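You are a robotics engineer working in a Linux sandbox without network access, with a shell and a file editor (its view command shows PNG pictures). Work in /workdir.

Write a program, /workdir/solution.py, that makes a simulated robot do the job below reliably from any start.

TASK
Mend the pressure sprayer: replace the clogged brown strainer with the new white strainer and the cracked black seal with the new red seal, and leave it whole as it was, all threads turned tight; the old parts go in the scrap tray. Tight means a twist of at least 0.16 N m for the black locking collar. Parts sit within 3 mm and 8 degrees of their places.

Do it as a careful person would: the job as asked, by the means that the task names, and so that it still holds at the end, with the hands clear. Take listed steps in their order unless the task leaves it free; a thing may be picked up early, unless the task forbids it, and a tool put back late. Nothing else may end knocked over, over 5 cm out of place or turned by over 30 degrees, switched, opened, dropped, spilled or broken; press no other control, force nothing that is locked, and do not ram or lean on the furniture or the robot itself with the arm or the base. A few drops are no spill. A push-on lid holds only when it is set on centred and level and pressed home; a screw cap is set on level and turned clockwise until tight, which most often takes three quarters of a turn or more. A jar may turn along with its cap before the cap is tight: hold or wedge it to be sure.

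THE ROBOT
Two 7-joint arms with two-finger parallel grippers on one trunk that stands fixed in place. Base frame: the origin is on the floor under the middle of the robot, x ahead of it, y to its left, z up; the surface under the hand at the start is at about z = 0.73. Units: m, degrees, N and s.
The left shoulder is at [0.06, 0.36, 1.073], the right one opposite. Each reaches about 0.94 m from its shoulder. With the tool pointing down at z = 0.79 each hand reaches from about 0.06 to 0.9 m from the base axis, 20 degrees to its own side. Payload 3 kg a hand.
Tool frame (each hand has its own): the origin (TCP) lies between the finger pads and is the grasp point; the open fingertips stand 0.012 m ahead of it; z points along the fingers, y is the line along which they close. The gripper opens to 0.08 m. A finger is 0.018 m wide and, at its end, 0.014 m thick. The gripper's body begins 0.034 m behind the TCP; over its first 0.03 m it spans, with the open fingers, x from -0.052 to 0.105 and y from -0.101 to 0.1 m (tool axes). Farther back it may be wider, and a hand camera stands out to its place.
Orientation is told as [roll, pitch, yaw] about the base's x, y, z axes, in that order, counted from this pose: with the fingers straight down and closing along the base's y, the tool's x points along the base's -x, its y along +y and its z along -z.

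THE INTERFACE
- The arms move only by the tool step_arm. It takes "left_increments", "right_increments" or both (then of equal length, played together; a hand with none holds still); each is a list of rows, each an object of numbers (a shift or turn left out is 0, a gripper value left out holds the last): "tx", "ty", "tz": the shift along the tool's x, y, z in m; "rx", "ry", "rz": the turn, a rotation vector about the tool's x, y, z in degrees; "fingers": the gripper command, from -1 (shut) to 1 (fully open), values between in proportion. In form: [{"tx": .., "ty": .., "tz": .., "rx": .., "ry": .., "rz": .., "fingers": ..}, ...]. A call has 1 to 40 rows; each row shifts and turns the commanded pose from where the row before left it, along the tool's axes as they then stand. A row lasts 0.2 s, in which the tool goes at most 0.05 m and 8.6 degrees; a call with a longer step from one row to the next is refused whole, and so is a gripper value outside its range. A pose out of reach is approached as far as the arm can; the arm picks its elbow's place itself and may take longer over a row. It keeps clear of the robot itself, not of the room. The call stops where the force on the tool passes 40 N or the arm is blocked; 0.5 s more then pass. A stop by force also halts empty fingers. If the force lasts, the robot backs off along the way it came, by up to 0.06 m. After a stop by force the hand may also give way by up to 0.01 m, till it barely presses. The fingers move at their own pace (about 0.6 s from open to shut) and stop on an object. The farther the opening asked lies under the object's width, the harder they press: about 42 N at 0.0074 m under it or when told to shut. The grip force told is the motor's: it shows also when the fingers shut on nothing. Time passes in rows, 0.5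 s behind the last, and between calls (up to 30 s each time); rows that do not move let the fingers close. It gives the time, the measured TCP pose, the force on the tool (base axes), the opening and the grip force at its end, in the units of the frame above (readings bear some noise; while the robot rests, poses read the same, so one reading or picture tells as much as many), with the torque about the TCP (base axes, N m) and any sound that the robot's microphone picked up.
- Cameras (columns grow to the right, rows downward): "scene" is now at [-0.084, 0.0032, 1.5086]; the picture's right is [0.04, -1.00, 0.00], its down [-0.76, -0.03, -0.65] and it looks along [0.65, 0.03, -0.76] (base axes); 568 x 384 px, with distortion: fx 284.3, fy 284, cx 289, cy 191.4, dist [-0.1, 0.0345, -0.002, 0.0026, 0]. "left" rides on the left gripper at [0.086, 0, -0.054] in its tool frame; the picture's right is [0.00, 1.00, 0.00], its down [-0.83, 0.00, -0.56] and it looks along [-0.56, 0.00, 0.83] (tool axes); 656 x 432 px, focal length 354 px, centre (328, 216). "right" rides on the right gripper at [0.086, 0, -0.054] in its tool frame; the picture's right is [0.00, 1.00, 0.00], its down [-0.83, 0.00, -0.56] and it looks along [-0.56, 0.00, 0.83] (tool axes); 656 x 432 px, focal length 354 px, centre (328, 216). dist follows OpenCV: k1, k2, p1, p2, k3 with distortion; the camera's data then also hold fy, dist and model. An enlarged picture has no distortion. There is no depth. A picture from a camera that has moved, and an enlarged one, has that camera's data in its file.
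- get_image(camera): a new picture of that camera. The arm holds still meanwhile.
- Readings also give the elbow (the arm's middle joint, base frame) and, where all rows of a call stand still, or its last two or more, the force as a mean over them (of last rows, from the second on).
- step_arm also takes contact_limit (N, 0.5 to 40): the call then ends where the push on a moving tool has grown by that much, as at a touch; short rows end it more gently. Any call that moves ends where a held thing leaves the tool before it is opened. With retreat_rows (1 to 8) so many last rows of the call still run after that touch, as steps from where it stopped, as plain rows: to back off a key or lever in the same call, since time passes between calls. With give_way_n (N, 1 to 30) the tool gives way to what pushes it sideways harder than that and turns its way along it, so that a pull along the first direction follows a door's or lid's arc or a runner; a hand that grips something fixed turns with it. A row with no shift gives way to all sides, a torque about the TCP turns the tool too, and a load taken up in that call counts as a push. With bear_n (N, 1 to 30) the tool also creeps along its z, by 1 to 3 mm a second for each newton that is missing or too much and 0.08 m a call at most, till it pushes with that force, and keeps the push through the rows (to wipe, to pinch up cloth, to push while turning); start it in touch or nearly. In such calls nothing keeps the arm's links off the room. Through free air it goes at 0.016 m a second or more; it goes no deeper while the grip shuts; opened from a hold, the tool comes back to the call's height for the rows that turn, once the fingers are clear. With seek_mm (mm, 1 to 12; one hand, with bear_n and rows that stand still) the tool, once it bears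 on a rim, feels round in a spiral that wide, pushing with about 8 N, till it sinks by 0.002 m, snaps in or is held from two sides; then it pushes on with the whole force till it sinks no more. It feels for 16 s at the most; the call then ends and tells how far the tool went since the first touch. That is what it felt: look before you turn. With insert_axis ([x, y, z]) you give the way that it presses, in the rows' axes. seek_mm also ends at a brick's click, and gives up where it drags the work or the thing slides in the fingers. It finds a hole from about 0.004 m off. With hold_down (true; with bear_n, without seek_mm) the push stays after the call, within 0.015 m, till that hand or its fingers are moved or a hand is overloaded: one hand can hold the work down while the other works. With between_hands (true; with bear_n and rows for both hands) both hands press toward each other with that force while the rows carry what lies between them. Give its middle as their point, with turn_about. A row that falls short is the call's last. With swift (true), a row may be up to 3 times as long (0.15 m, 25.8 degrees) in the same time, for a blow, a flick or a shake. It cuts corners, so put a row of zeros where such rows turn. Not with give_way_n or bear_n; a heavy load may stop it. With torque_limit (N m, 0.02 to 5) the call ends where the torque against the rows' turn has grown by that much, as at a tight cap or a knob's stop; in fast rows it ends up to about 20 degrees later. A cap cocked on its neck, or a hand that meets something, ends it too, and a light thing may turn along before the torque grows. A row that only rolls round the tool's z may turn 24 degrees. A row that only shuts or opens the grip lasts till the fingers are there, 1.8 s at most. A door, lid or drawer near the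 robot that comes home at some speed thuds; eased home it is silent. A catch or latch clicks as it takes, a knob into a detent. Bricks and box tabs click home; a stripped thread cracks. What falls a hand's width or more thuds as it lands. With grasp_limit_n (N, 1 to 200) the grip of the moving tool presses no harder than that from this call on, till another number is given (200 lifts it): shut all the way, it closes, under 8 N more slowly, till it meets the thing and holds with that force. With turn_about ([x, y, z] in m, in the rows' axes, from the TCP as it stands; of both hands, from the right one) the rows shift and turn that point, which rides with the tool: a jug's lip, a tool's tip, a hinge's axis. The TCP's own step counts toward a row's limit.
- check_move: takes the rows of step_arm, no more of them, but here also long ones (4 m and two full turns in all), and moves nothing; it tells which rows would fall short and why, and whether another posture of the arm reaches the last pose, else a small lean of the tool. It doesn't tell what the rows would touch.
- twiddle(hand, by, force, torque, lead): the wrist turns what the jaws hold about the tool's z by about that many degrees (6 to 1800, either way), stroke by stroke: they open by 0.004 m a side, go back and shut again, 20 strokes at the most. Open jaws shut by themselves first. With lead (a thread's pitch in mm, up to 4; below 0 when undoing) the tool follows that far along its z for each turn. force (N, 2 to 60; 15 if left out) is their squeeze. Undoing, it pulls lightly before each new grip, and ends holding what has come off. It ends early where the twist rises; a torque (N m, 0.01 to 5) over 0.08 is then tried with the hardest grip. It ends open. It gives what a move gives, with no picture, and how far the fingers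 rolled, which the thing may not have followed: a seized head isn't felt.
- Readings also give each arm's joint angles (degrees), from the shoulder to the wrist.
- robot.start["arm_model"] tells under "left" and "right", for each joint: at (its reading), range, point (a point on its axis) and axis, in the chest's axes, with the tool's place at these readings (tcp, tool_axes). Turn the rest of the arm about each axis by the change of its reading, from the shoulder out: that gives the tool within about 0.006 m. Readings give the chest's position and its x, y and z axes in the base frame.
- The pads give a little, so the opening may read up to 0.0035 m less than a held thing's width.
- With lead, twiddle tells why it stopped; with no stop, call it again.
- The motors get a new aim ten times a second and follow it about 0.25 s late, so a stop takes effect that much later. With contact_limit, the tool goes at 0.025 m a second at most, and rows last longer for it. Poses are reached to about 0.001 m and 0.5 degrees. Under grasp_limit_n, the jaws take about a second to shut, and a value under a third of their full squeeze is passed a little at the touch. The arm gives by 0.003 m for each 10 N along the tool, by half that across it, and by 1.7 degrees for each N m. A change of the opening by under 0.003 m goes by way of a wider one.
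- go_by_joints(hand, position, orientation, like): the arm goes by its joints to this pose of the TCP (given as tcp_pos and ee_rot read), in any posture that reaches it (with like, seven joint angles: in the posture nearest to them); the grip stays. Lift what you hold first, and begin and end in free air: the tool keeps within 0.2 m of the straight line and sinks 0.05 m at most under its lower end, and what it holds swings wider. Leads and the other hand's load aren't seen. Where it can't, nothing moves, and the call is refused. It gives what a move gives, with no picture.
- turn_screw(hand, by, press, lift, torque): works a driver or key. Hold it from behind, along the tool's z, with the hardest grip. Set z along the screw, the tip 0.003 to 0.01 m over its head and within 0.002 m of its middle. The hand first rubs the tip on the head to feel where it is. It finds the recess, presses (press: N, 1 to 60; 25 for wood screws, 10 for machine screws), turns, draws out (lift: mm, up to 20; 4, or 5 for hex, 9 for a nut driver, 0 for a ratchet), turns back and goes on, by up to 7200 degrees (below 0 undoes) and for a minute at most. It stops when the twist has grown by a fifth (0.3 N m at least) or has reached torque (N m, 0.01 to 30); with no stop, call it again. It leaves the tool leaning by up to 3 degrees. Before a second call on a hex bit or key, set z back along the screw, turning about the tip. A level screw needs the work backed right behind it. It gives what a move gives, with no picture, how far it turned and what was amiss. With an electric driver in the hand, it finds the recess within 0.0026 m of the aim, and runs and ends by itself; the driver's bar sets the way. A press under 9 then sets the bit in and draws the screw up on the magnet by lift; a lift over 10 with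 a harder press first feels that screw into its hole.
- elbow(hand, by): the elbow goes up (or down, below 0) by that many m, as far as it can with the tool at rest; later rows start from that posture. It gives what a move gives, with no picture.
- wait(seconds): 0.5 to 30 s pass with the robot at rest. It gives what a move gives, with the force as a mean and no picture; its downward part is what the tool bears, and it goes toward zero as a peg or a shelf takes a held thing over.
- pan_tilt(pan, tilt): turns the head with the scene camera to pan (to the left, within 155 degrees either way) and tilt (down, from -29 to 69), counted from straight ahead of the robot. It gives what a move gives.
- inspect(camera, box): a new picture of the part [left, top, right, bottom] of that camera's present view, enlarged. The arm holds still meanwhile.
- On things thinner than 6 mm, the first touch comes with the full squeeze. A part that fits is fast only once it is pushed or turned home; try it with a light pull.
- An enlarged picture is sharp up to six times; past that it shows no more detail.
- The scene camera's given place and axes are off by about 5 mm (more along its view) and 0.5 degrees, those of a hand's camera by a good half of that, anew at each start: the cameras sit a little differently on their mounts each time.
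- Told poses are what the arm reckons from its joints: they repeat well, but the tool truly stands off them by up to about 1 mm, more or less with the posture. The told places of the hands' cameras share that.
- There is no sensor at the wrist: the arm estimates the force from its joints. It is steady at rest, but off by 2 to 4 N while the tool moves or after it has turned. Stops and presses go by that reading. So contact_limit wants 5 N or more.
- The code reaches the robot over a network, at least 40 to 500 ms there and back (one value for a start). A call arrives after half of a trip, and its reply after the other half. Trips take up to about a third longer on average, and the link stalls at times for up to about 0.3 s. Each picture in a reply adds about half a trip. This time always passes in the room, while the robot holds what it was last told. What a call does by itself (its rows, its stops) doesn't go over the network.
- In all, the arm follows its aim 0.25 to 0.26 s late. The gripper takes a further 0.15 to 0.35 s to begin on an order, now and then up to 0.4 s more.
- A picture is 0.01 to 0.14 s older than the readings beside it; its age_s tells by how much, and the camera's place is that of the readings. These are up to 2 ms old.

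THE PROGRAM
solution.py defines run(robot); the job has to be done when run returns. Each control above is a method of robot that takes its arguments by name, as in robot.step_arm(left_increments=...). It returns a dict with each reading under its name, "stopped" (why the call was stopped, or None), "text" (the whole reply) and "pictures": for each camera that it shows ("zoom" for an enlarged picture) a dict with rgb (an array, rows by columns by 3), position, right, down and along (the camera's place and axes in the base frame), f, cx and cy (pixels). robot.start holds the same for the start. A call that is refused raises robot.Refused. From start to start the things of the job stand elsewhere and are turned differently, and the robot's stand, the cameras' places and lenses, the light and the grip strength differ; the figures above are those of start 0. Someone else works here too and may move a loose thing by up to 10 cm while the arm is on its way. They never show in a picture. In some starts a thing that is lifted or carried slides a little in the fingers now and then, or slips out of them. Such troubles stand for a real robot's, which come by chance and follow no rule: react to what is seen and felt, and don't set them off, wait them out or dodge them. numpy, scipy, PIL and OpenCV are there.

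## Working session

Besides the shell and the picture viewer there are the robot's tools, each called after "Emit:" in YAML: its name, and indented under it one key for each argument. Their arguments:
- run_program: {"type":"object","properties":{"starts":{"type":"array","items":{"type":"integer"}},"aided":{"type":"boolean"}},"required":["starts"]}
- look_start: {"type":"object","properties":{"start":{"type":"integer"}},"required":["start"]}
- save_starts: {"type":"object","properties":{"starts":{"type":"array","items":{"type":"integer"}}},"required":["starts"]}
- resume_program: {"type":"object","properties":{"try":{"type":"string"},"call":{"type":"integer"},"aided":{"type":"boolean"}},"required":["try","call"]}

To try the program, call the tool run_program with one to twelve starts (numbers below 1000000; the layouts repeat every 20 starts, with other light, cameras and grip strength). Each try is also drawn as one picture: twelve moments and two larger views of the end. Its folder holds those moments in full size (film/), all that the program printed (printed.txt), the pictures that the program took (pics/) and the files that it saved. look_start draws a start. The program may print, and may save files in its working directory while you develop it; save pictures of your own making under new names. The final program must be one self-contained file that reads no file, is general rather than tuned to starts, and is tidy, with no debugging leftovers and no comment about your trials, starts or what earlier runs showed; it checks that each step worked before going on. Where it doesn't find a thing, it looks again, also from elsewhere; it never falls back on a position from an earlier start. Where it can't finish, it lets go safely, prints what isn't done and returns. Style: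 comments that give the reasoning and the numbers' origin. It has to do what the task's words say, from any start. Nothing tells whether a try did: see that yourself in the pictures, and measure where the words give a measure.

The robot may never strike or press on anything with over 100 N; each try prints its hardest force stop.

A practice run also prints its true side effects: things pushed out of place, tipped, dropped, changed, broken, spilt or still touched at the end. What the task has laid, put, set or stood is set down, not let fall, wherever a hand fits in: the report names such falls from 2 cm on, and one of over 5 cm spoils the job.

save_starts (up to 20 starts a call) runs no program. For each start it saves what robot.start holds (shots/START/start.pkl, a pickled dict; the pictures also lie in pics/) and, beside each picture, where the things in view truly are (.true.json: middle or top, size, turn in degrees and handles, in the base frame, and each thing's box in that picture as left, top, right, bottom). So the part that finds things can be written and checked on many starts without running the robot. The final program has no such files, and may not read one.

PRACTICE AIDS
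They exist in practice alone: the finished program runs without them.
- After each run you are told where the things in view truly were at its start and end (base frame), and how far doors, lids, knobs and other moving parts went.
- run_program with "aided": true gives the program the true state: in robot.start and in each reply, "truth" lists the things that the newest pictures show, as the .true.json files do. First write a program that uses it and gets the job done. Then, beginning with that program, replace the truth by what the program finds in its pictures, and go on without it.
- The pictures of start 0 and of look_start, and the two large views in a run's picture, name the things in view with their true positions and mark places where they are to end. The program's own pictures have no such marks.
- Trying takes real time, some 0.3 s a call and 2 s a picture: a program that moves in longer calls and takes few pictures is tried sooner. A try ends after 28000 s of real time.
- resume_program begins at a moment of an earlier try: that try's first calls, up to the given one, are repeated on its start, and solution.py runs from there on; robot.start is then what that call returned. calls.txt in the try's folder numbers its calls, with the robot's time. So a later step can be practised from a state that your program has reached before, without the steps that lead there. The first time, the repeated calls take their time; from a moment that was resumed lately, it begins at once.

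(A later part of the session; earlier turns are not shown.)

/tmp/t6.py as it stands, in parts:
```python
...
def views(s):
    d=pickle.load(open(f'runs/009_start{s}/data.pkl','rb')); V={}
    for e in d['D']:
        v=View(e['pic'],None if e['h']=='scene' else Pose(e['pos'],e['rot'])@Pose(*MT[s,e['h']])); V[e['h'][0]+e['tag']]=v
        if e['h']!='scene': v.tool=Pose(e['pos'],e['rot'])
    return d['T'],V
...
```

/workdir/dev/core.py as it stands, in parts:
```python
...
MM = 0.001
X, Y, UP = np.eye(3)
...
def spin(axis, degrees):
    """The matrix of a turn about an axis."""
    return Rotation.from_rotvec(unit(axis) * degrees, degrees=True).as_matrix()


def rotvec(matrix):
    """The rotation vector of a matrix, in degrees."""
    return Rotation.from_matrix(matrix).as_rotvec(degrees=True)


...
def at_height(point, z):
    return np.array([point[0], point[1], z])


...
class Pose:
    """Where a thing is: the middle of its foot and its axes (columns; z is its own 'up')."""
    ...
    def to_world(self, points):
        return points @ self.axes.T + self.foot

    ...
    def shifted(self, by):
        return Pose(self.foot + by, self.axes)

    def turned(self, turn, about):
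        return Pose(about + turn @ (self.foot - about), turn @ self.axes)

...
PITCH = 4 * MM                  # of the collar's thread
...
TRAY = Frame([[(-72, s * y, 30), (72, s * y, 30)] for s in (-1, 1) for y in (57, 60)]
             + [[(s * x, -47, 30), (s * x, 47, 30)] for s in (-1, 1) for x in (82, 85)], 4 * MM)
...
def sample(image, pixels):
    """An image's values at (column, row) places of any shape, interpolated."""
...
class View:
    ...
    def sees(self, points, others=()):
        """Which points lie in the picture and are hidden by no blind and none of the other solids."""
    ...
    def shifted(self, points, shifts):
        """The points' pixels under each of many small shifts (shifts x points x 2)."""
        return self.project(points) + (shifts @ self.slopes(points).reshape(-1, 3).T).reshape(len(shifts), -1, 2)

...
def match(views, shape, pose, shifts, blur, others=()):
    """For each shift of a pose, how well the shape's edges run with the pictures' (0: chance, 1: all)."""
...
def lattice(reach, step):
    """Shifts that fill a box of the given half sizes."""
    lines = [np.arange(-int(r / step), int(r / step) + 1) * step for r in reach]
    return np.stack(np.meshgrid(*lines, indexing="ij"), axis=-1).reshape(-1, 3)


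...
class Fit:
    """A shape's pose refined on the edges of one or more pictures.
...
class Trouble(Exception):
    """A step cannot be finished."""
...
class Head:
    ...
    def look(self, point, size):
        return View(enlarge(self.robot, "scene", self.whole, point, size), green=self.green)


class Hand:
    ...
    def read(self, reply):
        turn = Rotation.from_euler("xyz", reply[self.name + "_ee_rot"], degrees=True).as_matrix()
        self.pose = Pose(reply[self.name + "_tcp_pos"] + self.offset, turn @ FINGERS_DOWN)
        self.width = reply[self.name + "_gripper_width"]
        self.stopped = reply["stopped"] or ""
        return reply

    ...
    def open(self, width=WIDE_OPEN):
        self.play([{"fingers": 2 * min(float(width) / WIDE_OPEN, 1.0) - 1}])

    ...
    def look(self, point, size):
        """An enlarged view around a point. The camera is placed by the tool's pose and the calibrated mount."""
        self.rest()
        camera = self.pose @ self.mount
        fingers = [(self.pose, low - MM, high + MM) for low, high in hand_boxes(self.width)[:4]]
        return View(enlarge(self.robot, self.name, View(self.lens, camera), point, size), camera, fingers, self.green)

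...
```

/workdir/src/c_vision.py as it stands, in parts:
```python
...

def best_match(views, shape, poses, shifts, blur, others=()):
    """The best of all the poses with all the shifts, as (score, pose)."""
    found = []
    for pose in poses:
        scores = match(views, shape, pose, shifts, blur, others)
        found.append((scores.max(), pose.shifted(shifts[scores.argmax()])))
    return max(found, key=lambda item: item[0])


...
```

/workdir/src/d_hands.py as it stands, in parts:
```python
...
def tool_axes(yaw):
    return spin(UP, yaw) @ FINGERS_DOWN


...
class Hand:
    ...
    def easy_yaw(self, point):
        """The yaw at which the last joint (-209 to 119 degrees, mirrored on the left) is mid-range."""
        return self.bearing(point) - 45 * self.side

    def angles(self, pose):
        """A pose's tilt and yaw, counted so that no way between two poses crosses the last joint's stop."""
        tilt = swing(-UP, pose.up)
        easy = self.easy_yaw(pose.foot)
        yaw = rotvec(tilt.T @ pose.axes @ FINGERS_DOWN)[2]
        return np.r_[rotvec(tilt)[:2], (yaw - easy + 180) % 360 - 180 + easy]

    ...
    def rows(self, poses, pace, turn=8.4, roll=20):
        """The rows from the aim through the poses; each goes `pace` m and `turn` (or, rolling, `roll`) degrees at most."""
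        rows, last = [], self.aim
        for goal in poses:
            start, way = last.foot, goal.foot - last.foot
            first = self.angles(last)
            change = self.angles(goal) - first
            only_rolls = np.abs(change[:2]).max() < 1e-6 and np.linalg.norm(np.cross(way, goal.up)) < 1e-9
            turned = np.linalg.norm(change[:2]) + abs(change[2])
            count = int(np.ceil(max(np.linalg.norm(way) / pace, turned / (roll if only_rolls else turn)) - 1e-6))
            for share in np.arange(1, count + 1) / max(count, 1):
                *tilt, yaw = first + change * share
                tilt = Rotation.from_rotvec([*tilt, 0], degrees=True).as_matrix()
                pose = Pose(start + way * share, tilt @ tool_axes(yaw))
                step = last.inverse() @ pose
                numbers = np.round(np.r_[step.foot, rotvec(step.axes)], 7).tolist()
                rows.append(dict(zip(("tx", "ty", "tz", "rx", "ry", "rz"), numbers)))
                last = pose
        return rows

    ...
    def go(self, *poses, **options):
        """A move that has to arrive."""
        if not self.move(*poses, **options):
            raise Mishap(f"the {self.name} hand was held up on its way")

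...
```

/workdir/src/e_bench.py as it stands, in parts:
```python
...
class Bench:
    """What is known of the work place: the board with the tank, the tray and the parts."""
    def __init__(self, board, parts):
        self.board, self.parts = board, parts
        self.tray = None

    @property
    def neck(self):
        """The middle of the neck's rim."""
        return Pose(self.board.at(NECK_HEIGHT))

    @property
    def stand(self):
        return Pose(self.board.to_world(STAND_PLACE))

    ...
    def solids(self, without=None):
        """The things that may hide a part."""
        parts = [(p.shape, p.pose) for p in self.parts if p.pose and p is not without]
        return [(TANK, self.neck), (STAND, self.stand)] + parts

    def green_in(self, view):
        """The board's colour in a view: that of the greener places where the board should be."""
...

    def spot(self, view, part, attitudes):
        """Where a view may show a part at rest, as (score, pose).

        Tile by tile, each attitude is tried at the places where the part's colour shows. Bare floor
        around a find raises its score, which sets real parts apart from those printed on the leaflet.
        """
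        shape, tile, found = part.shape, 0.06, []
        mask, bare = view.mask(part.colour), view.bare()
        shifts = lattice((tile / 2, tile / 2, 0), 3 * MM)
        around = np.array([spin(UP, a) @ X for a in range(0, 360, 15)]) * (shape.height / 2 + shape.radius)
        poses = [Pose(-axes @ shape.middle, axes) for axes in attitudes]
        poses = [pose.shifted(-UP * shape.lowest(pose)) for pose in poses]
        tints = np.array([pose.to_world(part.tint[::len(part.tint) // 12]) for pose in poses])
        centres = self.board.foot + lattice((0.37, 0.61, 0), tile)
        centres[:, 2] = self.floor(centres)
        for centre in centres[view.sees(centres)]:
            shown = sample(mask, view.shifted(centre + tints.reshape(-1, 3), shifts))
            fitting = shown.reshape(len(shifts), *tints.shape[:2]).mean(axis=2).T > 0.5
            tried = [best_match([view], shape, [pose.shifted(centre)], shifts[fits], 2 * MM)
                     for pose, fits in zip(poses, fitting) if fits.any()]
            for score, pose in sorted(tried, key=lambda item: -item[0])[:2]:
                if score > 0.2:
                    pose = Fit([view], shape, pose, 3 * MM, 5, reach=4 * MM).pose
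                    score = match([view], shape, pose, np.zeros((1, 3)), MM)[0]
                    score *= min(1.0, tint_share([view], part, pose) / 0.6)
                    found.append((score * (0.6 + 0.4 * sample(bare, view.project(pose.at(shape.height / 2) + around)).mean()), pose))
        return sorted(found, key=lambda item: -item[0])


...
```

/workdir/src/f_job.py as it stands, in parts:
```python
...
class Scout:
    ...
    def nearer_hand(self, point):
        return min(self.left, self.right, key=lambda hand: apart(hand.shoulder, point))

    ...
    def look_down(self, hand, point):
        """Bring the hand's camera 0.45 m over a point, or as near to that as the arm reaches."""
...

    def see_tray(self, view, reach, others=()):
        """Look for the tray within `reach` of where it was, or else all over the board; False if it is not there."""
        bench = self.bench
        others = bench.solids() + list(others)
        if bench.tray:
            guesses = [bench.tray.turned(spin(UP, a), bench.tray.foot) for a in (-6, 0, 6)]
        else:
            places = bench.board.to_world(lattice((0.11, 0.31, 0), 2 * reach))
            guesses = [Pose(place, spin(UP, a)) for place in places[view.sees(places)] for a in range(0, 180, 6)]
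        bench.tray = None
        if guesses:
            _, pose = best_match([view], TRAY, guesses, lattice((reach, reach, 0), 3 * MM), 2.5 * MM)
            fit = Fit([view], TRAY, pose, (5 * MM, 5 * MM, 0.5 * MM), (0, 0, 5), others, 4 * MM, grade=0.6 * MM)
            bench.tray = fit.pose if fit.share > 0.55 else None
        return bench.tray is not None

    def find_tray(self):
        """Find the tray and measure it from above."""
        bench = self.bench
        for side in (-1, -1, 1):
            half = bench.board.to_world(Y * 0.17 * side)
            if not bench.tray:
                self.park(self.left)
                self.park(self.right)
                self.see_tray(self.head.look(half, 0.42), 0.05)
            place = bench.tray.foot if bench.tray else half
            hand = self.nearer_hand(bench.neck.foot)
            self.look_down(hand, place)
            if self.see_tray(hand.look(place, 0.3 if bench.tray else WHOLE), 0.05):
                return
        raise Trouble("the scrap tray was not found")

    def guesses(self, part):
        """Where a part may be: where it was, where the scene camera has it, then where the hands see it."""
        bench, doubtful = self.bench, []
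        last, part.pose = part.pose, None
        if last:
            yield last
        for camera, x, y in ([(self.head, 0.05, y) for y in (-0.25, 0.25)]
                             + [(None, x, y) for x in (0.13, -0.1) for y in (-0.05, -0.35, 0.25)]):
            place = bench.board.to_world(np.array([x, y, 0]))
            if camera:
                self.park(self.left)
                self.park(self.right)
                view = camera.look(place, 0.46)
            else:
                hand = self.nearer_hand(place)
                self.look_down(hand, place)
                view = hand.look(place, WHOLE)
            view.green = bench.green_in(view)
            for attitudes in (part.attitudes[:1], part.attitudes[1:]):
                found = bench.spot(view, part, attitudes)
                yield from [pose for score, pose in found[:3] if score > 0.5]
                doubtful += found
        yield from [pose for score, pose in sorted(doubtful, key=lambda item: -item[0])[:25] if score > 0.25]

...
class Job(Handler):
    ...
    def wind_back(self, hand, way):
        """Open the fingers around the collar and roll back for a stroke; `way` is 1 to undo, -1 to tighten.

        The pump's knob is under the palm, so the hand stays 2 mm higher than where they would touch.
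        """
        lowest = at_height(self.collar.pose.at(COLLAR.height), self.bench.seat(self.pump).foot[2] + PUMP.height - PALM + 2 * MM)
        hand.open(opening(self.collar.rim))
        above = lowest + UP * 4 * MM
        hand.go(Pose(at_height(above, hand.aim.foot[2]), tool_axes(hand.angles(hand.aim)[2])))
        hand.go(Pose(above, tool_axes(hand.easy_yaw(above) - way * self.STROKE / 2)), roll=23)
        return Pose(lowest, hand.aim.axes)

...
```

View /tmp/a.png

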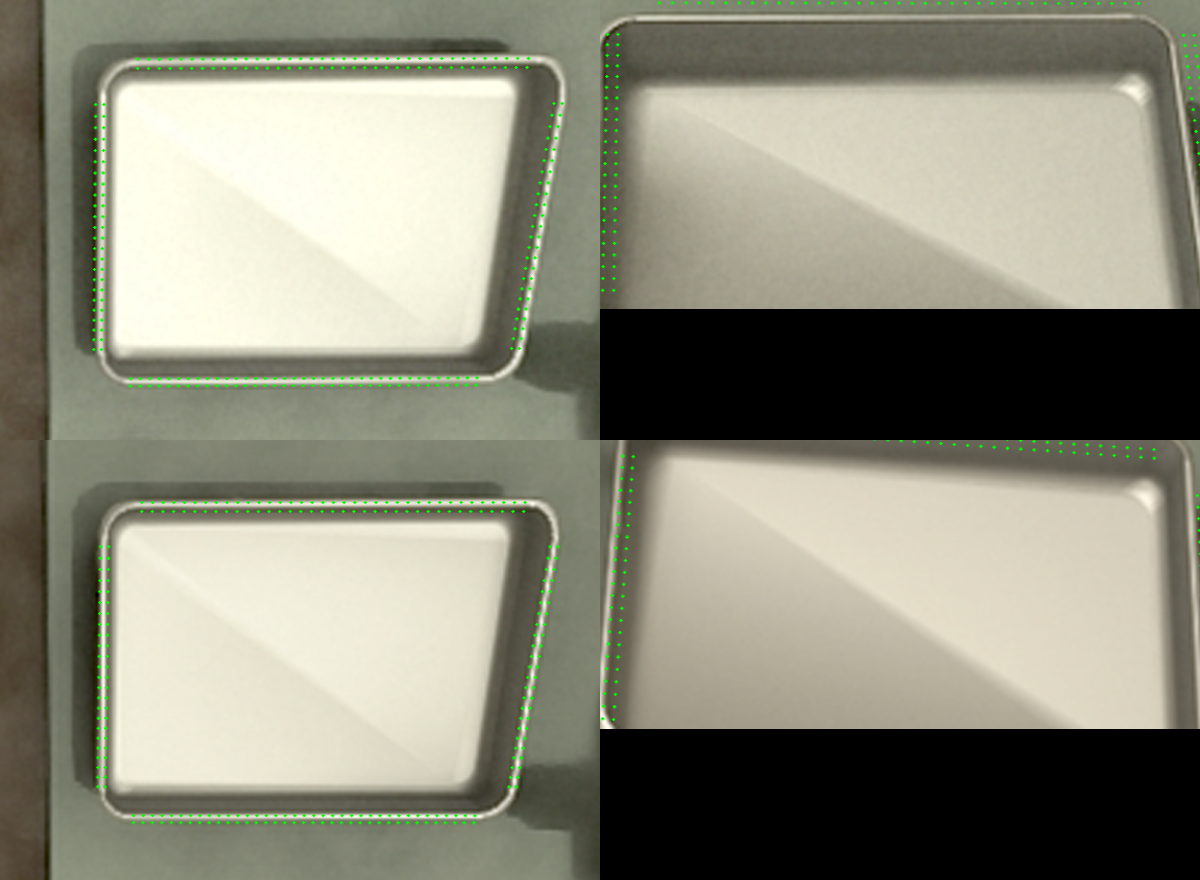

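```bash
cd /workdir && python3 - <<'E'
import re
p='src/f_job.py'; s=open(p).read()
a=s.index('    def see_tray('); b=s.index('    def guesses(')
s=s[:a]+'''    def find_tray(self):
        """Find the tray from above: where it was, or else over either half of the board."""
        bench, hand = self.bench, self.nearer_hand(self.bench.neck.foot)
        halves = [bench.board.to_world(np.array([x, y, 0])) for x in (-0.05, 0.05) for y in (-0.18, 0.18)]
        for place in ([bench.tray.foot] if bench.tray else []) + halves:
            self.look_down(hand, place)
            if bench.see_tray(hand.look(place, 0.3 if bench.tray else 0.45)):
                return
        raise Trouble("the scrap tray was not found")

'''+s[b:]
open(p,'w').write(s)
p='src/e_bench.py'; s=open(p).read()
s=s.replace('''    def spot(self''','''    def see_tray(self, view):
        """Look for the tray near where it was, or all over the board: a rim with no bare floor inside it."""
        tile, bare, found = 0.08, view.bare(), []
        shifts = lattice((tile / 2, tile / 2, 0), 3 * MM)
        inside = lattice((0.081, 0.051, 0), 0.01) + TRAY.middle
        if self.tray:
            guesses = [self.tray.turned(spin(UP, a), self.tray.foot) for a in (-5, 0, 5)]
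        else:
            places = self.board.to_world(lattice((0.17, 0.33, 0), tile))
            guesses = [Pose(place, spin(UP, a)) for place in places[view.sees(places)] for a in range(0, 180, 5)]
        for guess in guesses:
            scores = match([view], TRAY, guess, shifts, 2.5 * MM)
            scores -= sample(bare, view.shifted(guess.to_world(inside), shifts)).mean(axis=1)
            found.append((scores.max(), guess.shifted(shifts[scores.argmax()])))
        fits = [Fit([view], TRAY, pose, (5 * MM, 5 * MM, 0.5 * MM), (0, 0, 5), self.solids(), 4 * MM, grade=0.6 * MM)
                for score, pose in sorted(found, key=lambda item: -item[0])[:5] if score > 0]
        best = max(fits, key=lambda fit: fit.share * fit.count, default=None)
        self.tray = best.pose if best and best.share * best.count > 0.55 * len(TRAY.lines[0]) else None
        return self.tray is not None

    def spot(self''')
open(p,'w').write(s)
E
cat > /tmp/t9.py <<'E'
import sys; sys.path.insert(0,'/tmp')
from t6 import *
for s in (7,11,15,18):
    T,V=views(s); N=np.r_[T['black locking collar']['centre'][:2],.738]
    B=Bench(Pose(N),[])
    for k in ('rsD','rsB','rsA','rsC','swide'):
        v=V[k]; v.green=B.green_in(v); B.tray=None; t0=time.time()
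        r=B.see_tray(v)
        F=Fit([v],TRAY,Pose(N+[-.072,-.205,0],spin(UP,90)),.005,(0,0,5),reach=.002,grade=.0006)
        print(s,k,r,r and ((B.tray.foot-N)/MM,rotvec(B.tray.axes)[2].round(1)),'%.1fs'%(time.time()-t0),'true',round(F.share,2),F.count)
E
./py /tmp/t9.py
```

```text
7 rsD True (array([ -72.85, -200.78,    0.44]), np.float64(90.3)) 3.6s true 1.0 244
7 rsB True (array([ -74.12, -206.67,    0.15]), np.float64(87.3)) 5.3s true 0.56 244
7 rsA False False 3.9s true 1.0 52
7 rsC False False 3.1s true 0.79 204
7 swide True (array([ -78.77, -200.66,   -0.27]), np.float64(90.2)) 5.0s true 0.5 244
11 rsD True (array([ -73.13, -207.83,    0.14]), np.float64(90.3)) 3.5s true 1.0 244
11 rsB True (array([ -71.55, -207.82,    0.08]), np.float64(92.6)) 4.6s true 0.83 244
11 rsA False False 4.4s true 0.96 136
11 rsC False False 3.1s true 1.0 138
11 swide True (array([ -63.95, -201.02,   -0.04]), np.float64(92.0)) 5.2s true 0.71 244
15 rsD True (array([ -71.53, -207.37,    0.14]), np.float64(89.8)) 3.6s true 1.0 244
15 rsB True (array([ -71.41, -205.46,    0.09]), np.float64(88.0)) 4.8s true 0.81 244
15 rsA False False 3.0s true 0.0 0
15 rsC True (array([ -71.71, -207.4 ,   -0.14]), np.float64(90.1)) 4.2s true 0.8 244
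15 swide True (array([ -79.45, -200.65,   -0.04]), np.float64(87.0)) 4.9s true 0.51 244
18 rsD True (array([ -70.13, -210.87,    0.06]), np.float64(89.6)) 3.2s true 0.6 244
18 rsB True (array([ -70.9 , -205.84,    0.14]), np.float64(87.3)) 4.8s true 0.65 244
18 rsA False False 4.4s true 0.89 140
18 rsC False False 3.1s true 0.68 146
18 swide True (array([ -75.37, -204.82,   -0.06]), np.float64(88.0)) 4.6s true 0.86 244
```

```bash
cd /workdir && python3 - <<'E'
p='src/e_bench.py'; s=open(p).read()
a=s.index('        fits = [Fit([view], TRAY'); b=s.index('    def spot(self')
s=s[:a]+'''        self.tray = None
        poses = [pose.turned(spin(UP, a), pose.foot) for score, pose in best_first(found)[:3] if score > 0
                 for a in range(-3, 4)]
        if poses:
            _, pose = best_match([view], TRAY, poses, lattice((4 * MM, 4 * MM, 0), MM), MM)
            fit = Fit([view], TRAY, pose, (5 * MM, 5 * MM, 0.5 * MM), (0, 0, 5), self.solids(), grade=0.6 * MM)
            self.tray = fit.pose if fit.share * fit.count > 0.55 * len(TRAY.lines[0]) else None
        return self.tray is not None

'''+s[b:]
s=s.replace("return sorted(found, key=lambda item: -item[0])","return best_first(found)")
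open(p,'w').write(s)
p='src/c_vision.py'; s=open(p).read()
s=s.replace('''def best_match(''','''def best_first(found):
    """Items that begin with a score, the highest first."""
    return sorted(found, key=lambda item: -item[0])


def best_match(''').replace("return max(found, key=lambda item: item[0])","return best_first(found)[0]")
open(p,'w').write(s)
p='src/f_job.py'; s=open(p).read()
s=s.replace("sorted(found, key=lambda item: -item[0])","best_first(found)").replace("sorted(doubtful, key=lambda item: -item[0])","best_first(doubtful)")
open(p,'w').write(s)
E
./py /tmp/t9.py | grep -v False; ./mk
```

```text
7 rsD True (array([ -72.86, -203.72,    0.56]), np.float64(90.3)) 3.6s true 1.0 244
7 rsB True (array([ -71.18, -206.22,    0.1 ]), np.float64(90.4)) 4.3s true 0.56 244
7 swide True (array([ -81.29, -200.65,   -0.24]), np.float64(90.8)) 5.4s true 0.5 244
11 rsD True (array([ -73.13, -204.99,    0.17]), np.float64(90.3)) 3.1s true 1.0 244
11 swide True (array([ -64.82, -201.94,   -0.25]), np.float64(90.4)) 4.9s true 0.71 244
15 rsD True (array([ -71.53, -204.5 ,    0.2 ]), np.float64(89.9)) 3.7s true 1.0 244
18 rsD True (array([ -70.13, -210.87,    0.06]), np.float64(89.6)) 3.3s true 0.6 244
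18 swide True (array([ -76.43, -205.02,   -0.35]), np.float64(89.6)) 5.0s true 0.86 244
1652 /workdir/solution.py
```

Emit:
run_program:
  starts: [0,11]
  aided: true

```text
start 0: the program ran to its end; ended at 86 s after 50 calls; force stops 0; side effects: none; picture: runs/012_start0/film.png
truly, at the start (base frame, m): new white strainer middle [0.665, -0.042, 0.78], turned 158.0 degrees; new red seal middle [0.627, -0.21, 0.744], turned -49.0 degrees; yellow-handled air pump middle [0.555, 0.09, 0.917], turned -90.0 degrees; black locking collar middle [0.555, 0.09, 0.922], turned -90.0 degrees; scrap tray top [0.483, -0.115, 0.742], turned -90.0 degrees; white spray button middle [0.662, -0.305, 0.839], slid to -0.0 (shut 0.0, open 0.005); white spray head middle [0.662, -0.305, 0.807], turned 70.0 degrees; pink spray button middle [0.732, -0.332, 0.837], slid to -0.0 (shut 0.0, open 0.005); pink spray head middle [0.732, -0.332, 0.805], turned -140.0 degrees; purple spray button middle [0.789, -0.323, 0.837], slid to -0.0 (shut 0.0, open 0.005); purple spray head middle [0.789, -0.323, 0.805], turned -30.0 degrees; white-topped spray bottle middle [0.662, -0.305, 0.777], turned 70.0 degrees; pressure sprayer tank middle [0.555, 0.097, 0.826], turned -90.0 degrees; flip lid of the solution bottle middle [0.894, -0.339, 0.893], turned to -0.0 degrees (shut 0.0, open 150.0); dip tube of the white head middle [0.662, -0.301, 0.756], turned to -0.1 degrees (shut -32.0, open 32.0); teal cap middle [0.894, -0.339, 0.883], turned 160.0 degrees
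truly, at the end (base frame, m): new white strainer middle [0.665, -0.042, 0.78], turned 158.0 degrees; new red seal middle [0.627, -0.21, 0.744], turned -49.0 degrees; yellow-handled air pump middle [0.555, 0.09, 0.917], turned -90.0 degrees; black locking collar middle [0.555, 0.09, 0.922], turned -90.0 degrees; scrap tray top [0.483, -0.115, 0.742], turned -90.0 degrees; white suction hose middle [0.478, 0.465, 0.734]; white suction hose middle [0.478, 0.543, 0.734]; blue spray button middle [0.67, 0.5, 0.837], slid to -0.0 (shut 0.0, open 0.005)
truly, parts that move: white spray button slides from 0 (shut) to 5 (open) mm: -0 at the start, -0 to -0 on the way, -0 at the end; pink spray button slides from 0 (shut) to 5 (open) mm: -0 at the start, -0 to -0 on the way, -0 at the end; purple spray button slides from 0 (shut) to 5 (open) mm: -0 at the start, -0 to -0 on the way, -0 at the end; flip lid of the solution bottle turns from 0 (shut) to 150 (open) degrees: -0 at the start, -0 to -0 on the way, -0 at the end; dip tube of the white head turns from -32 (shut) to 32 (open) degrees: -0.1 at the start, -0.1 to -0.1 on the way, -0.1 at the end; blue spray button slides from 0 (shut) to 5 (open) mm: -0 at the start, -0 to -0 on the way, -0 at the end; green spray button slides from 0 (shut) to 5 (open) mm: -0 at the start, -0 to -0 on the way, -0 at the end
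Stopped: row 1 steps farther than a row can; nothing moved. Not done: take off the collar, take out the pump, scrap the old seal, scrap the old strainer, fit the new strainer, fit the new seal, put back the pump, put back the collar, tighten the collar.

start 11: the program ran to its end; ended at 75 s after 50 calls; force stops 0; side effects: none; picture: runs/012_start11/film.png
truly, at the start (base frame, m): new white strainer middle [0.536, 0.019, 0.78], turned -8.0 degrees; new red seal middle [0.502, 0.146, 0.744], turned 136.0 degrees; yellow-handled air pump middle [0.405, 0.14, 0.917], turned -90.0 degrees; black locking collar middle [0.405, 0.14, 0.922], turned -90.0 degrees; scrap tray top [0.333, -0.065, 0.742], turned -90.0 degrees; flip lid of the solution bottle middle [0.744, -0.289, 0.893], turned to -0.0 degrees (shut 0.0, open 150.0); teal cap middle [0.744, -0.289, 0.883], turned 160.0 degrees; purple spray button middle [0.639, -0.273, 0.837], slid to -0.0 (shut 0.0, open 0.005); pink spray button middle [0.582, -0.282, 0.837], slid to -0.0 (shut 0.0, open 0.005); purple spray head middle [0.639, -0.273, 0.805], turned -30.0 degrees; pink spray head middle [0.582, -0.282, 0.805], turned -140.0 degrees; white spray head middle [0.512, -0.255, 0.807], turned 70.0 degrees; solution bottle middle [0.744, -0.289, 0.808], turned 160.0 degrees; purple-topped spray bottle middle [0.639, -0.273, 0.776], turned -30.0 degrees; pink-topped spray bottle middle [0.582, -0.282, 0.776], turned -140.0 degrees; dip tube of the purple head middle [0.635, -0.274, 0.756], turned to -0.1 degrees (shut -32.0, open 32.0)
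truly, at the end (base frame, m): new white strainer middle [0.536, 0.019, 0.78], turned -8.0 degrees; new red seal middle [0.502, 0.146, 0.744], turned 136.0 degrees; yellow-handled air pump middle [0.405, 0.14, 0.917], turned -90.0 degrees; black locking collar middle [0.405, 0.14, 0.922], turned -90.0 degrees; scrap tray top [0.333, -0.065, 0.742], turned -90.0 degrees; blue spray button middle [0.52, 0.55, 0.837], slid to -0.0 (shut 0.0, open 0.005); blue spray head middle [0.52, 0.55, 0.805], turned 0.0 degrees; white spray button middle [0.512, -0.255, 0.839], slid to -0.0 (shut 0.0, open 0.005); white spray head middle [0.512, -0.255, 0.807], turned 70.0 degrees; pink spray button middle [0.582, -0.282, 0.837], slid to -0.0 (shut 0.0, open 0.005); white suction hose middle [0.328, 0.515, 0.734]; orange hose coupling middle [0.448, 0.495, 0.737], turned -90.0 degrees; blue-topped spray bottle middle [0.52, 0.55, 0.776], turned 0.0 degrees; pink spray head middle [0.582, -0.282, 0.805], turned -140.0 degrees; orange hose coupling middle [0.448, 0.534, 0.737], turned -90.0 degrees; green spray button middle [0.63, 0.57, 0.839], slid to -0.0 (shut 0.0, open 0.005)
truly, parts that move: flip lid of the solution bottle turns from 0 (shut) to 150 (open) degrees: -0 at the start, -0 to -0 on the way, -0 at the end; purple spray button slides from 0 (shut) to 5 (open) mm: -0 at the start, -0 to -0 on the way, -0 at the end; pink spray button slides from 0 (shut) to 5 (open) mm: -0 at the start, -0 to -0 on the way, -0 at the end; dip tube of the purple head turns from -32 (shut) to 32 (open) degrees: -0.1 at the start, -0.1 to -0.1 on the way, -0.1 at the end; blue spray button slides from 0 (shut) to 5 (open) mm: -0 at the start, -0 to -0 on the way, -0 at the end; green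 spray button slides from 0 (shut) to 5 (open) mm: -0 at the start, -0 to -0 on the way, -0 at the end; white spray button slides from 0 (shut) to 5 (open) mm: -0 at the start, -0 to -0 on the way, -0 at the end
Stopped: row 1 steps farther than a row can; nothing moved. Not done: take off the collar, take out the pump, scrap the old seal, scrap the old strainer, fit the new strainer, fit the new seal, put back the pump, put back the collar, tighten the collar.
```

```bash
cd /workdir; cat runs/012_start0/log.txt; tail -8 runs/012_start0/calls.txt | cut -c1-300; tail -4 runs/012_start11/log.txt
```

```text
#4 5s    fit r0 find_sprayer BOARD 0.71 [39.0 89.9 -181.2] tilt 0.00
#7 13s    fit r1 calibrate HEAD 0.93 [17.7 3.3 -11.8] tilt 0.00
#12 19s    fit r2 calibrate HEAD 0.91 [17.1 3.5 -11.7] tilt 0.00
#15 24s    fit r3 calibrate HEAD 0.90 [17.4 -0.1 -11.6] tilt 0.00
#18 32s    fit r4 calibrate HEAD 0.88 [15.9 3.0 -11.0] tilt 0.00
#18 32s    calibrate right [554.6 90.2 903.3] [87.7 -0.6 -54.9]
#22 40s    fit r5 calibrate HEAD 0.92 [0.5 -0.8 -17.1] tilt 0.00
#27 46s    fit r6 calibrate HEAD 0.89 [0.4 -0.6 -16.4] tilt 0.00
#30 51s    fit r7 calibrate HEAD 0.92 [0.8 -0.3 -16.4] tilt 0.00
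#33 58s    fit r8 calibrate HEAD 0.86 [1.9 -3.5 -15.6] tilt 0.00
#33 58s    calibrate left [555.4 89.7 903.1] [86.3 0.6 -60.0]
#33 58s take_off_collar
#36 64s    rec r9 see_on_tank collar OK 0.92 tint 0.89 [0.1 0.2 -11.3] tilt 0.41 err [0.4 -0.1 -0.8] ttilt 0
#46 80s unscrew left
#49 82s clear_hands
#50 86s end cpu 2.87
42 72.7 s inspect
43 74.6 s step_arm
44 76.0 s wait
45 76.5 s inspect
46 79.8 s step_arm
47 81.3 s step_arm
48 82.4 s step_arm
49 86.0 s step_arm
#36 55s    rec r9 see_on_tank collar OK 0.87 tint 0.90 [0.1 0.1 -10.8] tilt 0.41 err [1.0 -0.0 -0.4] ttilt 0
#46 69s unscrew left
#49 72s clear_hands
#50 74s end cpu 2.65
```

```bash
cd /workdir && python3 - <<'E'
p='src/d_hands.py'; s=open(p).read()
s=s.replace('''            only_rolls = np.abs(change[:2]).max() < 1e-6 and np.linalg.norm(np.cross(way, goal.up)) < 1e-9
''','''            only_rolls = np.abs(np.r_[change[:2], np.cross(way, goal.up)]).max() < 1e-8 and np.linalg.norm(way) < PITCH
''')
open(p,'w').write(s)
p='src/f_job.py'; s=open(p).read()
s=s.replace('''        hand.go(Pose(at_height(above, hand.aim.foot[2]), tool_axes(hand.angles(hand.aim)[2])))
        hand.go(Pose(above, tool_axes(hand.easy_yaw(above) - way * self.STROKE / 2)), roll=23)
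''','''        upright, back = tool_axes(hand.angles(hand.aim)[2]), tool_axes(hand.easy_yaw(above) - way * self.STROKE / 2)
        hand.go(Pose(at_height(above, hand.aim.foot[2]), upright), Pose(above, upright), Pose(above, back), pace=0.015, roll=23)
''')
open(p,'w').write(s)
E
./mk
```

```text
1652 /workdir/solution.py
```

Emit:
run_program:
  starts: [0]
  aided: true

```text
start 0: the program ran to its end; ended at 472 s after 271 calls; force stops 0; side effects: none; picture: runs/013_start0/film.png
truly, at the start (base frame, m): new white strainer middle [0.665, -0.042, 0.78], turned 158.0 degrees; new red seal middle [0.627, -0.21, 0.744], turned -49.0 degrees; yellow-handled air pump middle [0.555, 0.09, 0.917], turned -90.0 degrees; black locking collar middle [0.555, 0.09, 0.922], turned -90.0 degrees; scrap tray top [0.483, -0.115, 0.742], turned -90.0 degrees; white spray button middle [0.662, -0.305, 0.839], slid to -0.0 (shut 0.0, open 0.005); white spray head middle [0.662, -0.305, 0.807], turned 70.0 degrees; pink spray button middle [0.732, -0.332, 0.837], slid to -0.0 (shut 0.0, open 0.005); pink spray head middle [0.732, -0.332, 0.805], turned -140.0 degrees; purple spray button middle [0.789, -0.323, 0.837], slid to -0.0 (shut 0.0, open 0.005); purple spray head middle [0.789, -0.323, 0.805], turned -30.0 degrees; white-topped spray bottle middle [0.662, -0.305, 0.777], turned 70.0 degrees; pressure sprayer tank middle [0.555, 0.097, 0.826], turned -90.0 degrees; flip lid of the solution bottle middle [0.894, -0.339, 0.893], turned to -0.0 degrees (shut 0.0, open 150.0); dip tube of the white head middle [0.662, -0.301, 0.756], turned to -0.1 degrees (shut -32.0, open 32.0); teal cap middle [0.894, -0.339, 0.883], turned 160.0 degrees
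truly, at the end (base frame, m): new white strainer middle [0.582, -0.15, 0.78], turned -139.0 degrees; new red seal middle [0.627, -0.21, 0.744], turned -49.0 degrees; yellow-handled air pump middle [0.63, 0.264, 0.801], turned -68.0 degrees; black locking collar middle [0.528, 0.29, 0.756], turned 149.0 degrees; clogged brown strainer middle [0.482, -0.065, 0.784], turned -148.0 degrees; cracked black seal middle [0.484, -0.126, 0.748], turned -87.0 degrees; scrap tray top [0.483, -0.115, 0.742], turned -90.0 degrees; white suction hose middle [0.478, 0.465, 0.734]; white suction hose middle [0.478, 0.543, 0.734]; blue spray button middle [0.67, 0.5, 0.837], slid to -0.0 (shut 0.0, open 0.005)
truly, parts that move: white spray button slides from 0 (shut) to 5 (open) mm: -0 at the start, -0 to -0 on the way, -0 at the end; pink spray button slides from 0 (shut) to 5 (open) mm: -0 at the start, -0 to -0 on the way, -0 at the end; purple spray button slides from 0 (shut) to 5 (open) mm: -0 at the start, -0 to -0 on the way, -0 at the end; flip lid of the solution bottle turns from 0 (shut) to 150 (open) degrees: -0 at the start, -0 to -0 on the way, -0 at the end; dip tube of the white head turns from -32 (shut) to 32 (open) degrees: -0.1 at the start, -0.1 to -0.1 on the way, -0.1 at the end; blue spray button slides from 0 (shut) to 5 (open) mm: -0 at the start, -0 to -0 on the way, -0 at the end; green spray button slides from 0 (shut) to 5 (open) mm: -0 at the start, -0 to -0 on the way, -0 at the end
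the new strainer did not go in; trying again
the new strainer did not go in; trying again
the new strainer did not go in; trying again
the new strainer did not go in; trying again
the new strainer did not go in; giving up
Stopped: the new strainer did not go in. Not done: fit the new strainer, fit the new seal, put back the pump, put back the collar, tighten the collar.
```

```bash
cd /workdir; tail -n +14 runs/013_start0/log.txt
```

```text
#46 83s unscrew left
#50 89s    fit r10 collar_rise COLLAR 0.87 [0.2 -0.3 -10.5] tilt 0.35
#52 93s    shut left True 55.60
#53 98s    turn_collar 270.00 turned 270.52 M -0.01 F [-1.7 -1.4 4.5]
#57 104s    fit r11 collar_rise COLLAR 0.93 [-0.2 -0.3 -7.7] tilt 0.25
#59 108s    shut left True 56.00
#60 113s    turn_collar 270.00 turned 270.39 M 0.03 F [-2.3 -0.4 5.4]
#64 120s    fit r12 collar_rise COLLAR 0.91 [-0.1 -0.1 -4.7] tilt 0.22
#66 124s    shut left True 56.00
#67 129s    turn_collar 270.00 turned 270.31 M 0.08 F [-2.7 -0.7 4.6]
#71 135s    fit r13 collar_rise COLLAR 0.93 [-0.0 0.0 -1.6] tilt 0.13
#73 139s    shut left True 56.00
#74 143s    turn_collar 192.85 turned 193.29 M 0.12 F [-2.2 -1.4 1.7]
#78 149s put_down left
#79 149s    choose r14 left cost 0.00 clear 32.18 [-0.0 0.2 -60.7] [-28.1 199.6 33.2]
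#82 155s    grip r15 collar 0.94 [-0.2 -0.1 33.4] was [0.6 0.1 33.2] lean [-0.3 0.3] err [0.2 0.1 -0.1] ttilt 0
#85 160s      > step_arm stopped in row 2 (left hand): TOUCH
#85 160s    feel 32.00 left 1.90 off [0.2 -0.0 0.0] F [0.6 -0.1 0.7]
#87 163s take_out_pump
#90 168s    rec r16 see_on_tank pump OK 0.85 tint 0.85 [0.1 -0.6 -60.4] tilt 0.19 err [0.7 -0.6 -0.2] ttilt 0
#90 168s lift_off left pump
#93 175s    feel 30.00 left -0.28 off [0.3 -0.3 -0.3] F [-0.8 -0.5 1.5]
#94 177s    shut left True 30.00
#97 181s    grip r17 pump 0.91 [0.8 0.2 113.1] was [0.8 -0.1 113.6] lean [-0.2 -0.0] err [1.0 -0.1 -0.2] ttilt 0
#97 181s    fit r18 lift_off SEAL 0.65 [-0.2 -0.7 5.4] tilt 0.21
#97 181s lower_into left
#100 186s    grip r19 pump 0.88 [0.8 0.1 112.8] was [0.8 0.2 113.1] lean [-0.1 -0.0] err [0.0 -0.2 0.7] ttilt 0
#100 186s    fit r20 lower_into STAND 0.76 [74.7 174.7 -176.0] tilt 0.00
#103 190s    grip r21 pump 0.89 [0.9 0.1 112.8] was [0.8 0.1 112.8] lean [-0.1 -0.0] err [-0.3 -0.0 0.5] ttilt 0
#103 190s    fit r22 lower_into STAND 0.83 [74.5 174.8 -176.1] tilt 0.00
#106 196s    feel 48.88 left 1.12 off [0.8 -0.3 1.1] F [-1.0 -0.3 4.5]
#107 198s scrap old seal
#107 198s find_tray
#110 203s    fit r23 see_tray TRAY 1.00 [-72.2 -205.4 -176.0] tilt 0.00
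#114 215s      > step_arm left hand out of reach, approached as far as the arm can: row 21 (row 21: the arm would meet the other arm; short by 0.005 m and 6
#122 227s    rec r24 see_on_tank old seal OK 0.86 tint 0.85 [-0.5 -0.3 6.2] tilt 1.02 err [0.0 0.5 0.4] ttilt 0
#122 227s lift_off left old seal
#125 233s    feel 30.00 left 0.10 off [0.3 0.4 0.1] F [1.5 0.2 0.3]
#126 235s    shut left True 44.40
#129 238s    grip r25 old seal 0.85 [-0.8 0.1 18.8] was [0.3 0.2 18.3] lean [-0.0 0.2] err [0.6 0.1 0.1] ttilt 0
#129 238s    fit r26 lift_off STRAINER 0.86 [-0.1 0.9 -74.7] tilt 0.49
#129 238s put_down left
#130 238s    choose r27 left cost 0.50 clear 15.02 [0.1 -0.1 -28.6] [-72.9 -215.2 22.8]
#133 244s    grip r28 old seal 0.87 [-0.4 0.1 18.6] was [-0.8 0.1 18.8] lean [-0.1 0.1] err [0.0 -0.1 0.2] ttilt 0
#136 250s      > step_arm stopped in row 3 (left hand): TOUCH
#136 250s    feel 32.00 left 2.04 off [1.4 0.0 0.0] F [-0.6 0.9 0.5]
#138 253s find_tray
#141 258s    fit r29 see_tray TRAY 0.81 [-72.1 -205.5 -176.0] tilt 0.00
#143 260s    rec r30 scrap old seal OK 0.89 tint 0.76 [-70.1 -217.0 -174.2] tilt 9.29 err [0.7 -0.4 -2.1] ttilt 0
#143 260s scrap old strainer
#143 260s find_tray
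#146 264s    fit r31 see_tray TRAY 0.80 [-72.1 -205.5 -176.0] tilt 0.00
#150 273s      > step_arm left hand out of reach, approached as far as the arm can: row 20 (row 20: the arm would meet the other arm; short by 0.003 m and 3
#158 285s    rec r32 see_on_tank old strainer OK 0.86 tint 0.92 [-0.7 0.9 -74.6] tilt 0.76 err [-0.9 0.4 1.0] ttilt 0
#158 285s lift_off left old strainer
#161 290s    feel 30.00 left 1.37 off [-1.8 1.4 1.4] F [-1.7 0.3 2.6]
#162 292s    shut left True 44.80
#165 296s    grip r33 old strainer 0.83 [-1.6 -0.3 90.0] was [-1.5 0.2 90.4] lean [-0.1 0.3] err [-0.8 0.9 0.8] ttilt 0
#165 296s    fit r34 lift_off NECK 0.83 [-0.4 0.1 0.4] tilt 0.54
#165 296s put_down left
#166 296s    choose r35 left cost 0.50 clear 9.11 [-0.1 -0.3 -88.6] [-72.7 -153.8 94.0]
#169 303s    grip r36 old strainer 0.84 [-1.5 -0.3 89.9] was [-1.6 -0.3 90.0] lean [-0.0 0.3] err [-0.3 0.6 1.2] ttilt 0
#172 308s    feel 32.00 left 2.67 off [-0.4 1.6 2.7] F [-0.6 0.5 5.2]
#174 312s find_tray
#177 316s    fit r37 see_tray TRAY 0.87 [-71.7 -205.6 -176.1] tilt 0.00
#179 319s    rec r38 scrap old strainer OK 0.97 tint 0.88 [-69.4 -149.9 -172.8] tilt 4.09 err [2.1 2.6 -0.3] ttilt 0
#179 319s install new strainer
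#179 319s pick_up new strainer
#179 319s find new strainer
#184 330s    rec r39 find new strainer OK 0.76 tint 1.00 [109.1 -126.8 -176.0] tilt 3.73 err [0.2 2.4 0.5] ttilt 0
#194 341s    choose r40 right cost 0.37 clear 21.93 [3.6 0.9 -0.4] [110.5 -132.1 83.8]
#198 352s    rec r41 pick_up new strainer OK 0.86 tint 0.95 [109.1 -132.1 -175.4] tilt 0.41 err [-0.1 -0.1 1.3] ttilt 0
#198 352s    fit r42 pick_up STRAINER 0.78 [109.5 -132.0 -176.0] tilt 0.59
#200 357s    feel 44.83 left -1.17 off [-0.8 -0.2 -1.2] F [-2.2 0.5 3.0]
#201 359s    shut right True 45.60
#201 359s lower_into right
#204 363s    grip r43 new strainer 0.78 [-1.3 -5.6 81.8] was [-1.8 -5.4 82.8] lean [0.9 4.2] err [-0.1 -1.0 0.8] ttilt 0
#204 363s    fit r44 lower_into NECK 0.80 [0.0 -0.1 0.0] tilt 0.00
#207 366s    grip r45 new strainer 0.81 [-1.2 -5.6 81.8] was [-1.3 -5.6 81.8] lean [0.8 4.2] err [-0.7 -0.8 1.3] ttilt 0
#207 366s    fit r46 lower_into NECK 0.85 [0.1 0.3 0.0] tilt 0.00
#210 374s      > step_arm stopped in row 3 (right hand): TOUCH
#210 374s    feel 79.02 left 7.80 off [0.3 0.6 0.0] F [-0.4 -1.2 0.5]
#211 376s !!! Mishap the new strainer did not go in
#211 376s install new strainer
#211 376s lower_into right
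#214 379s    grip r47 new strainer 0.84 [-0.2 -5.6 81.8] was [-1.2 -5.6 81.8] lean [0.0 4.2] err [-0.3 -0.8 0.9] ttilt 1
#214 379s    fit r48 lower_into NECK 0.78 [-0.0 -0.0 0.0] tilt 0.00
#217 382s    grip r49 new strainer 0.78 [-0.1 -5.6 81.8] was [-0.2 -5.6 81.8] lean [-0.0 4.1] err [-0.4 -0.8 0.7] ttilt 0
#217 382s    fit r50 lower_into NECK 0.85 [0.3 0.4 0.0] tilt 0.00
#219 388s      > step_arm stopped in row 15 (right hand): TOUCH
#219 388s    feel 79.05 left 7.68 off [0.3 -0.2 0.0] F [2.1 -0.2 1.4]
#220 391s !!! Mishap the new strainer did not go in
#220 391s install new strainer
#220 391s lower_into right
#223 394s    grip r51 new strainer 0.76 [1.6 -5.6 81.8] was [-0.1 -5.6 81.8] lean [-1.2 4.1] err [-0.6 -1.1 0.4] ttilt 1
#223 394s    fit r52 lower_into NECK 0.75 [0.1 0.1 0.0] tilt 0.00
#226 397s    grip r53 new strainer 0.85 [1.7 -5.5 81.9] was [1.6 -5.6 81.8] lean [-1.5 4.1] err [0.0 -0.7 0.9] ttilt 0
#226 397s    fit r54 lower_into NECK 0.78 [-0.0 0.5 0.0] tilt 0.00
#229 404s      > step_arm stopped in row 3 (right hand): TOUCH
#229 404s    feel 79.03 left 7.70 off [0.0 0.5 0.0] F [-1.1 0.2 0.5]
#230 407s !!! Mishap the new strainer did not go in
#230 407s install new strainer
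#230 407s lower_into right
#233 409s    grip r55 new strainer 0.81 [3.2 -5.6 81.8] was [1.7 -5.5 81.9] lean [-2.5 4.1] err [-0.2 -0.9 1.3] ttilt 1
#233 409s    fit r56 lower_into NECK 0.82 [0.2 0.1 0.1] tilt 0.00
#236 413s    grip r57 new strainer 0.82 [3.3 -5.5 81.8] was [3.2 -5.6 81.8] lean [-2.6 4.1] err [0.2 -0.7 0.9] ttilt 0
#236 413s    fit r58 lower_into NECK 0.88 [0.0 0.3 0.1] tilt 0.00
#239 420s      > step_arm stopped in row 3 (right hand): TOUCH
#239 420s    feel 79.09 left 8.14 off [0.5 0.5 0.0] F [0.3 0.8 0.2]
#240 423s !!! Mishap the new strainer did not go in
#240 423s install new strainer
#240 423s lower_into right
#243 425s    grip r59 new strainer 0.84 [4.6 -5.5 81.7] was [3.3 -5.5 81.8] lean [-3.6 4.1] err [0.2 -0.2 1.0] ttilt 1
#243 425s    fit r60 lower_into NECK 0.78 [-0.1 0.3 0.0] tilt 0.00
#246 428s    grip r61 new strainer 0.81 [4.7 -5.5 81.7] was [4.6 -5.5 81.7] lean [-3.6 4.1] err [-0.0 -0.2 1.1] ttilt 0
#246 428s    fit r62 lower_into NECK 0.82 [-0.4 0.5 0.0] tilt 0.00
#249 436s      > step_arm stopped in row 3 (right hand): TOUCH
#249 436s    feel 79.04 left 8.16 off [0.0 0.7 0.0] F [0.0 -1.2 0.0]
#250 438s !!! Mishap the new strainer did not go in
#250 438s clear_hands
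#260 451s put_down right
#261 451s    choose r63 right cost 1.44 clear 19.12 [5.2 1.8 61.1] [28.5 -240.4 82.0]
#264 458s    grip r64 new strainer 0.75 [3.9 -5.7 82.3] was [4.7 -5.5 81.7] lean [-3.8 4.3] err [1.1 0.4 0.0] ttilt 1
#267 463s      > step_arm stopped in row 3 (right hand): TOUCH
#267 463s    feel 32.00 left 2.16 off [-0.9 0.7 0.0] F [-0.3 0.5 0.3]
#271 472s end cpu 16.24
```

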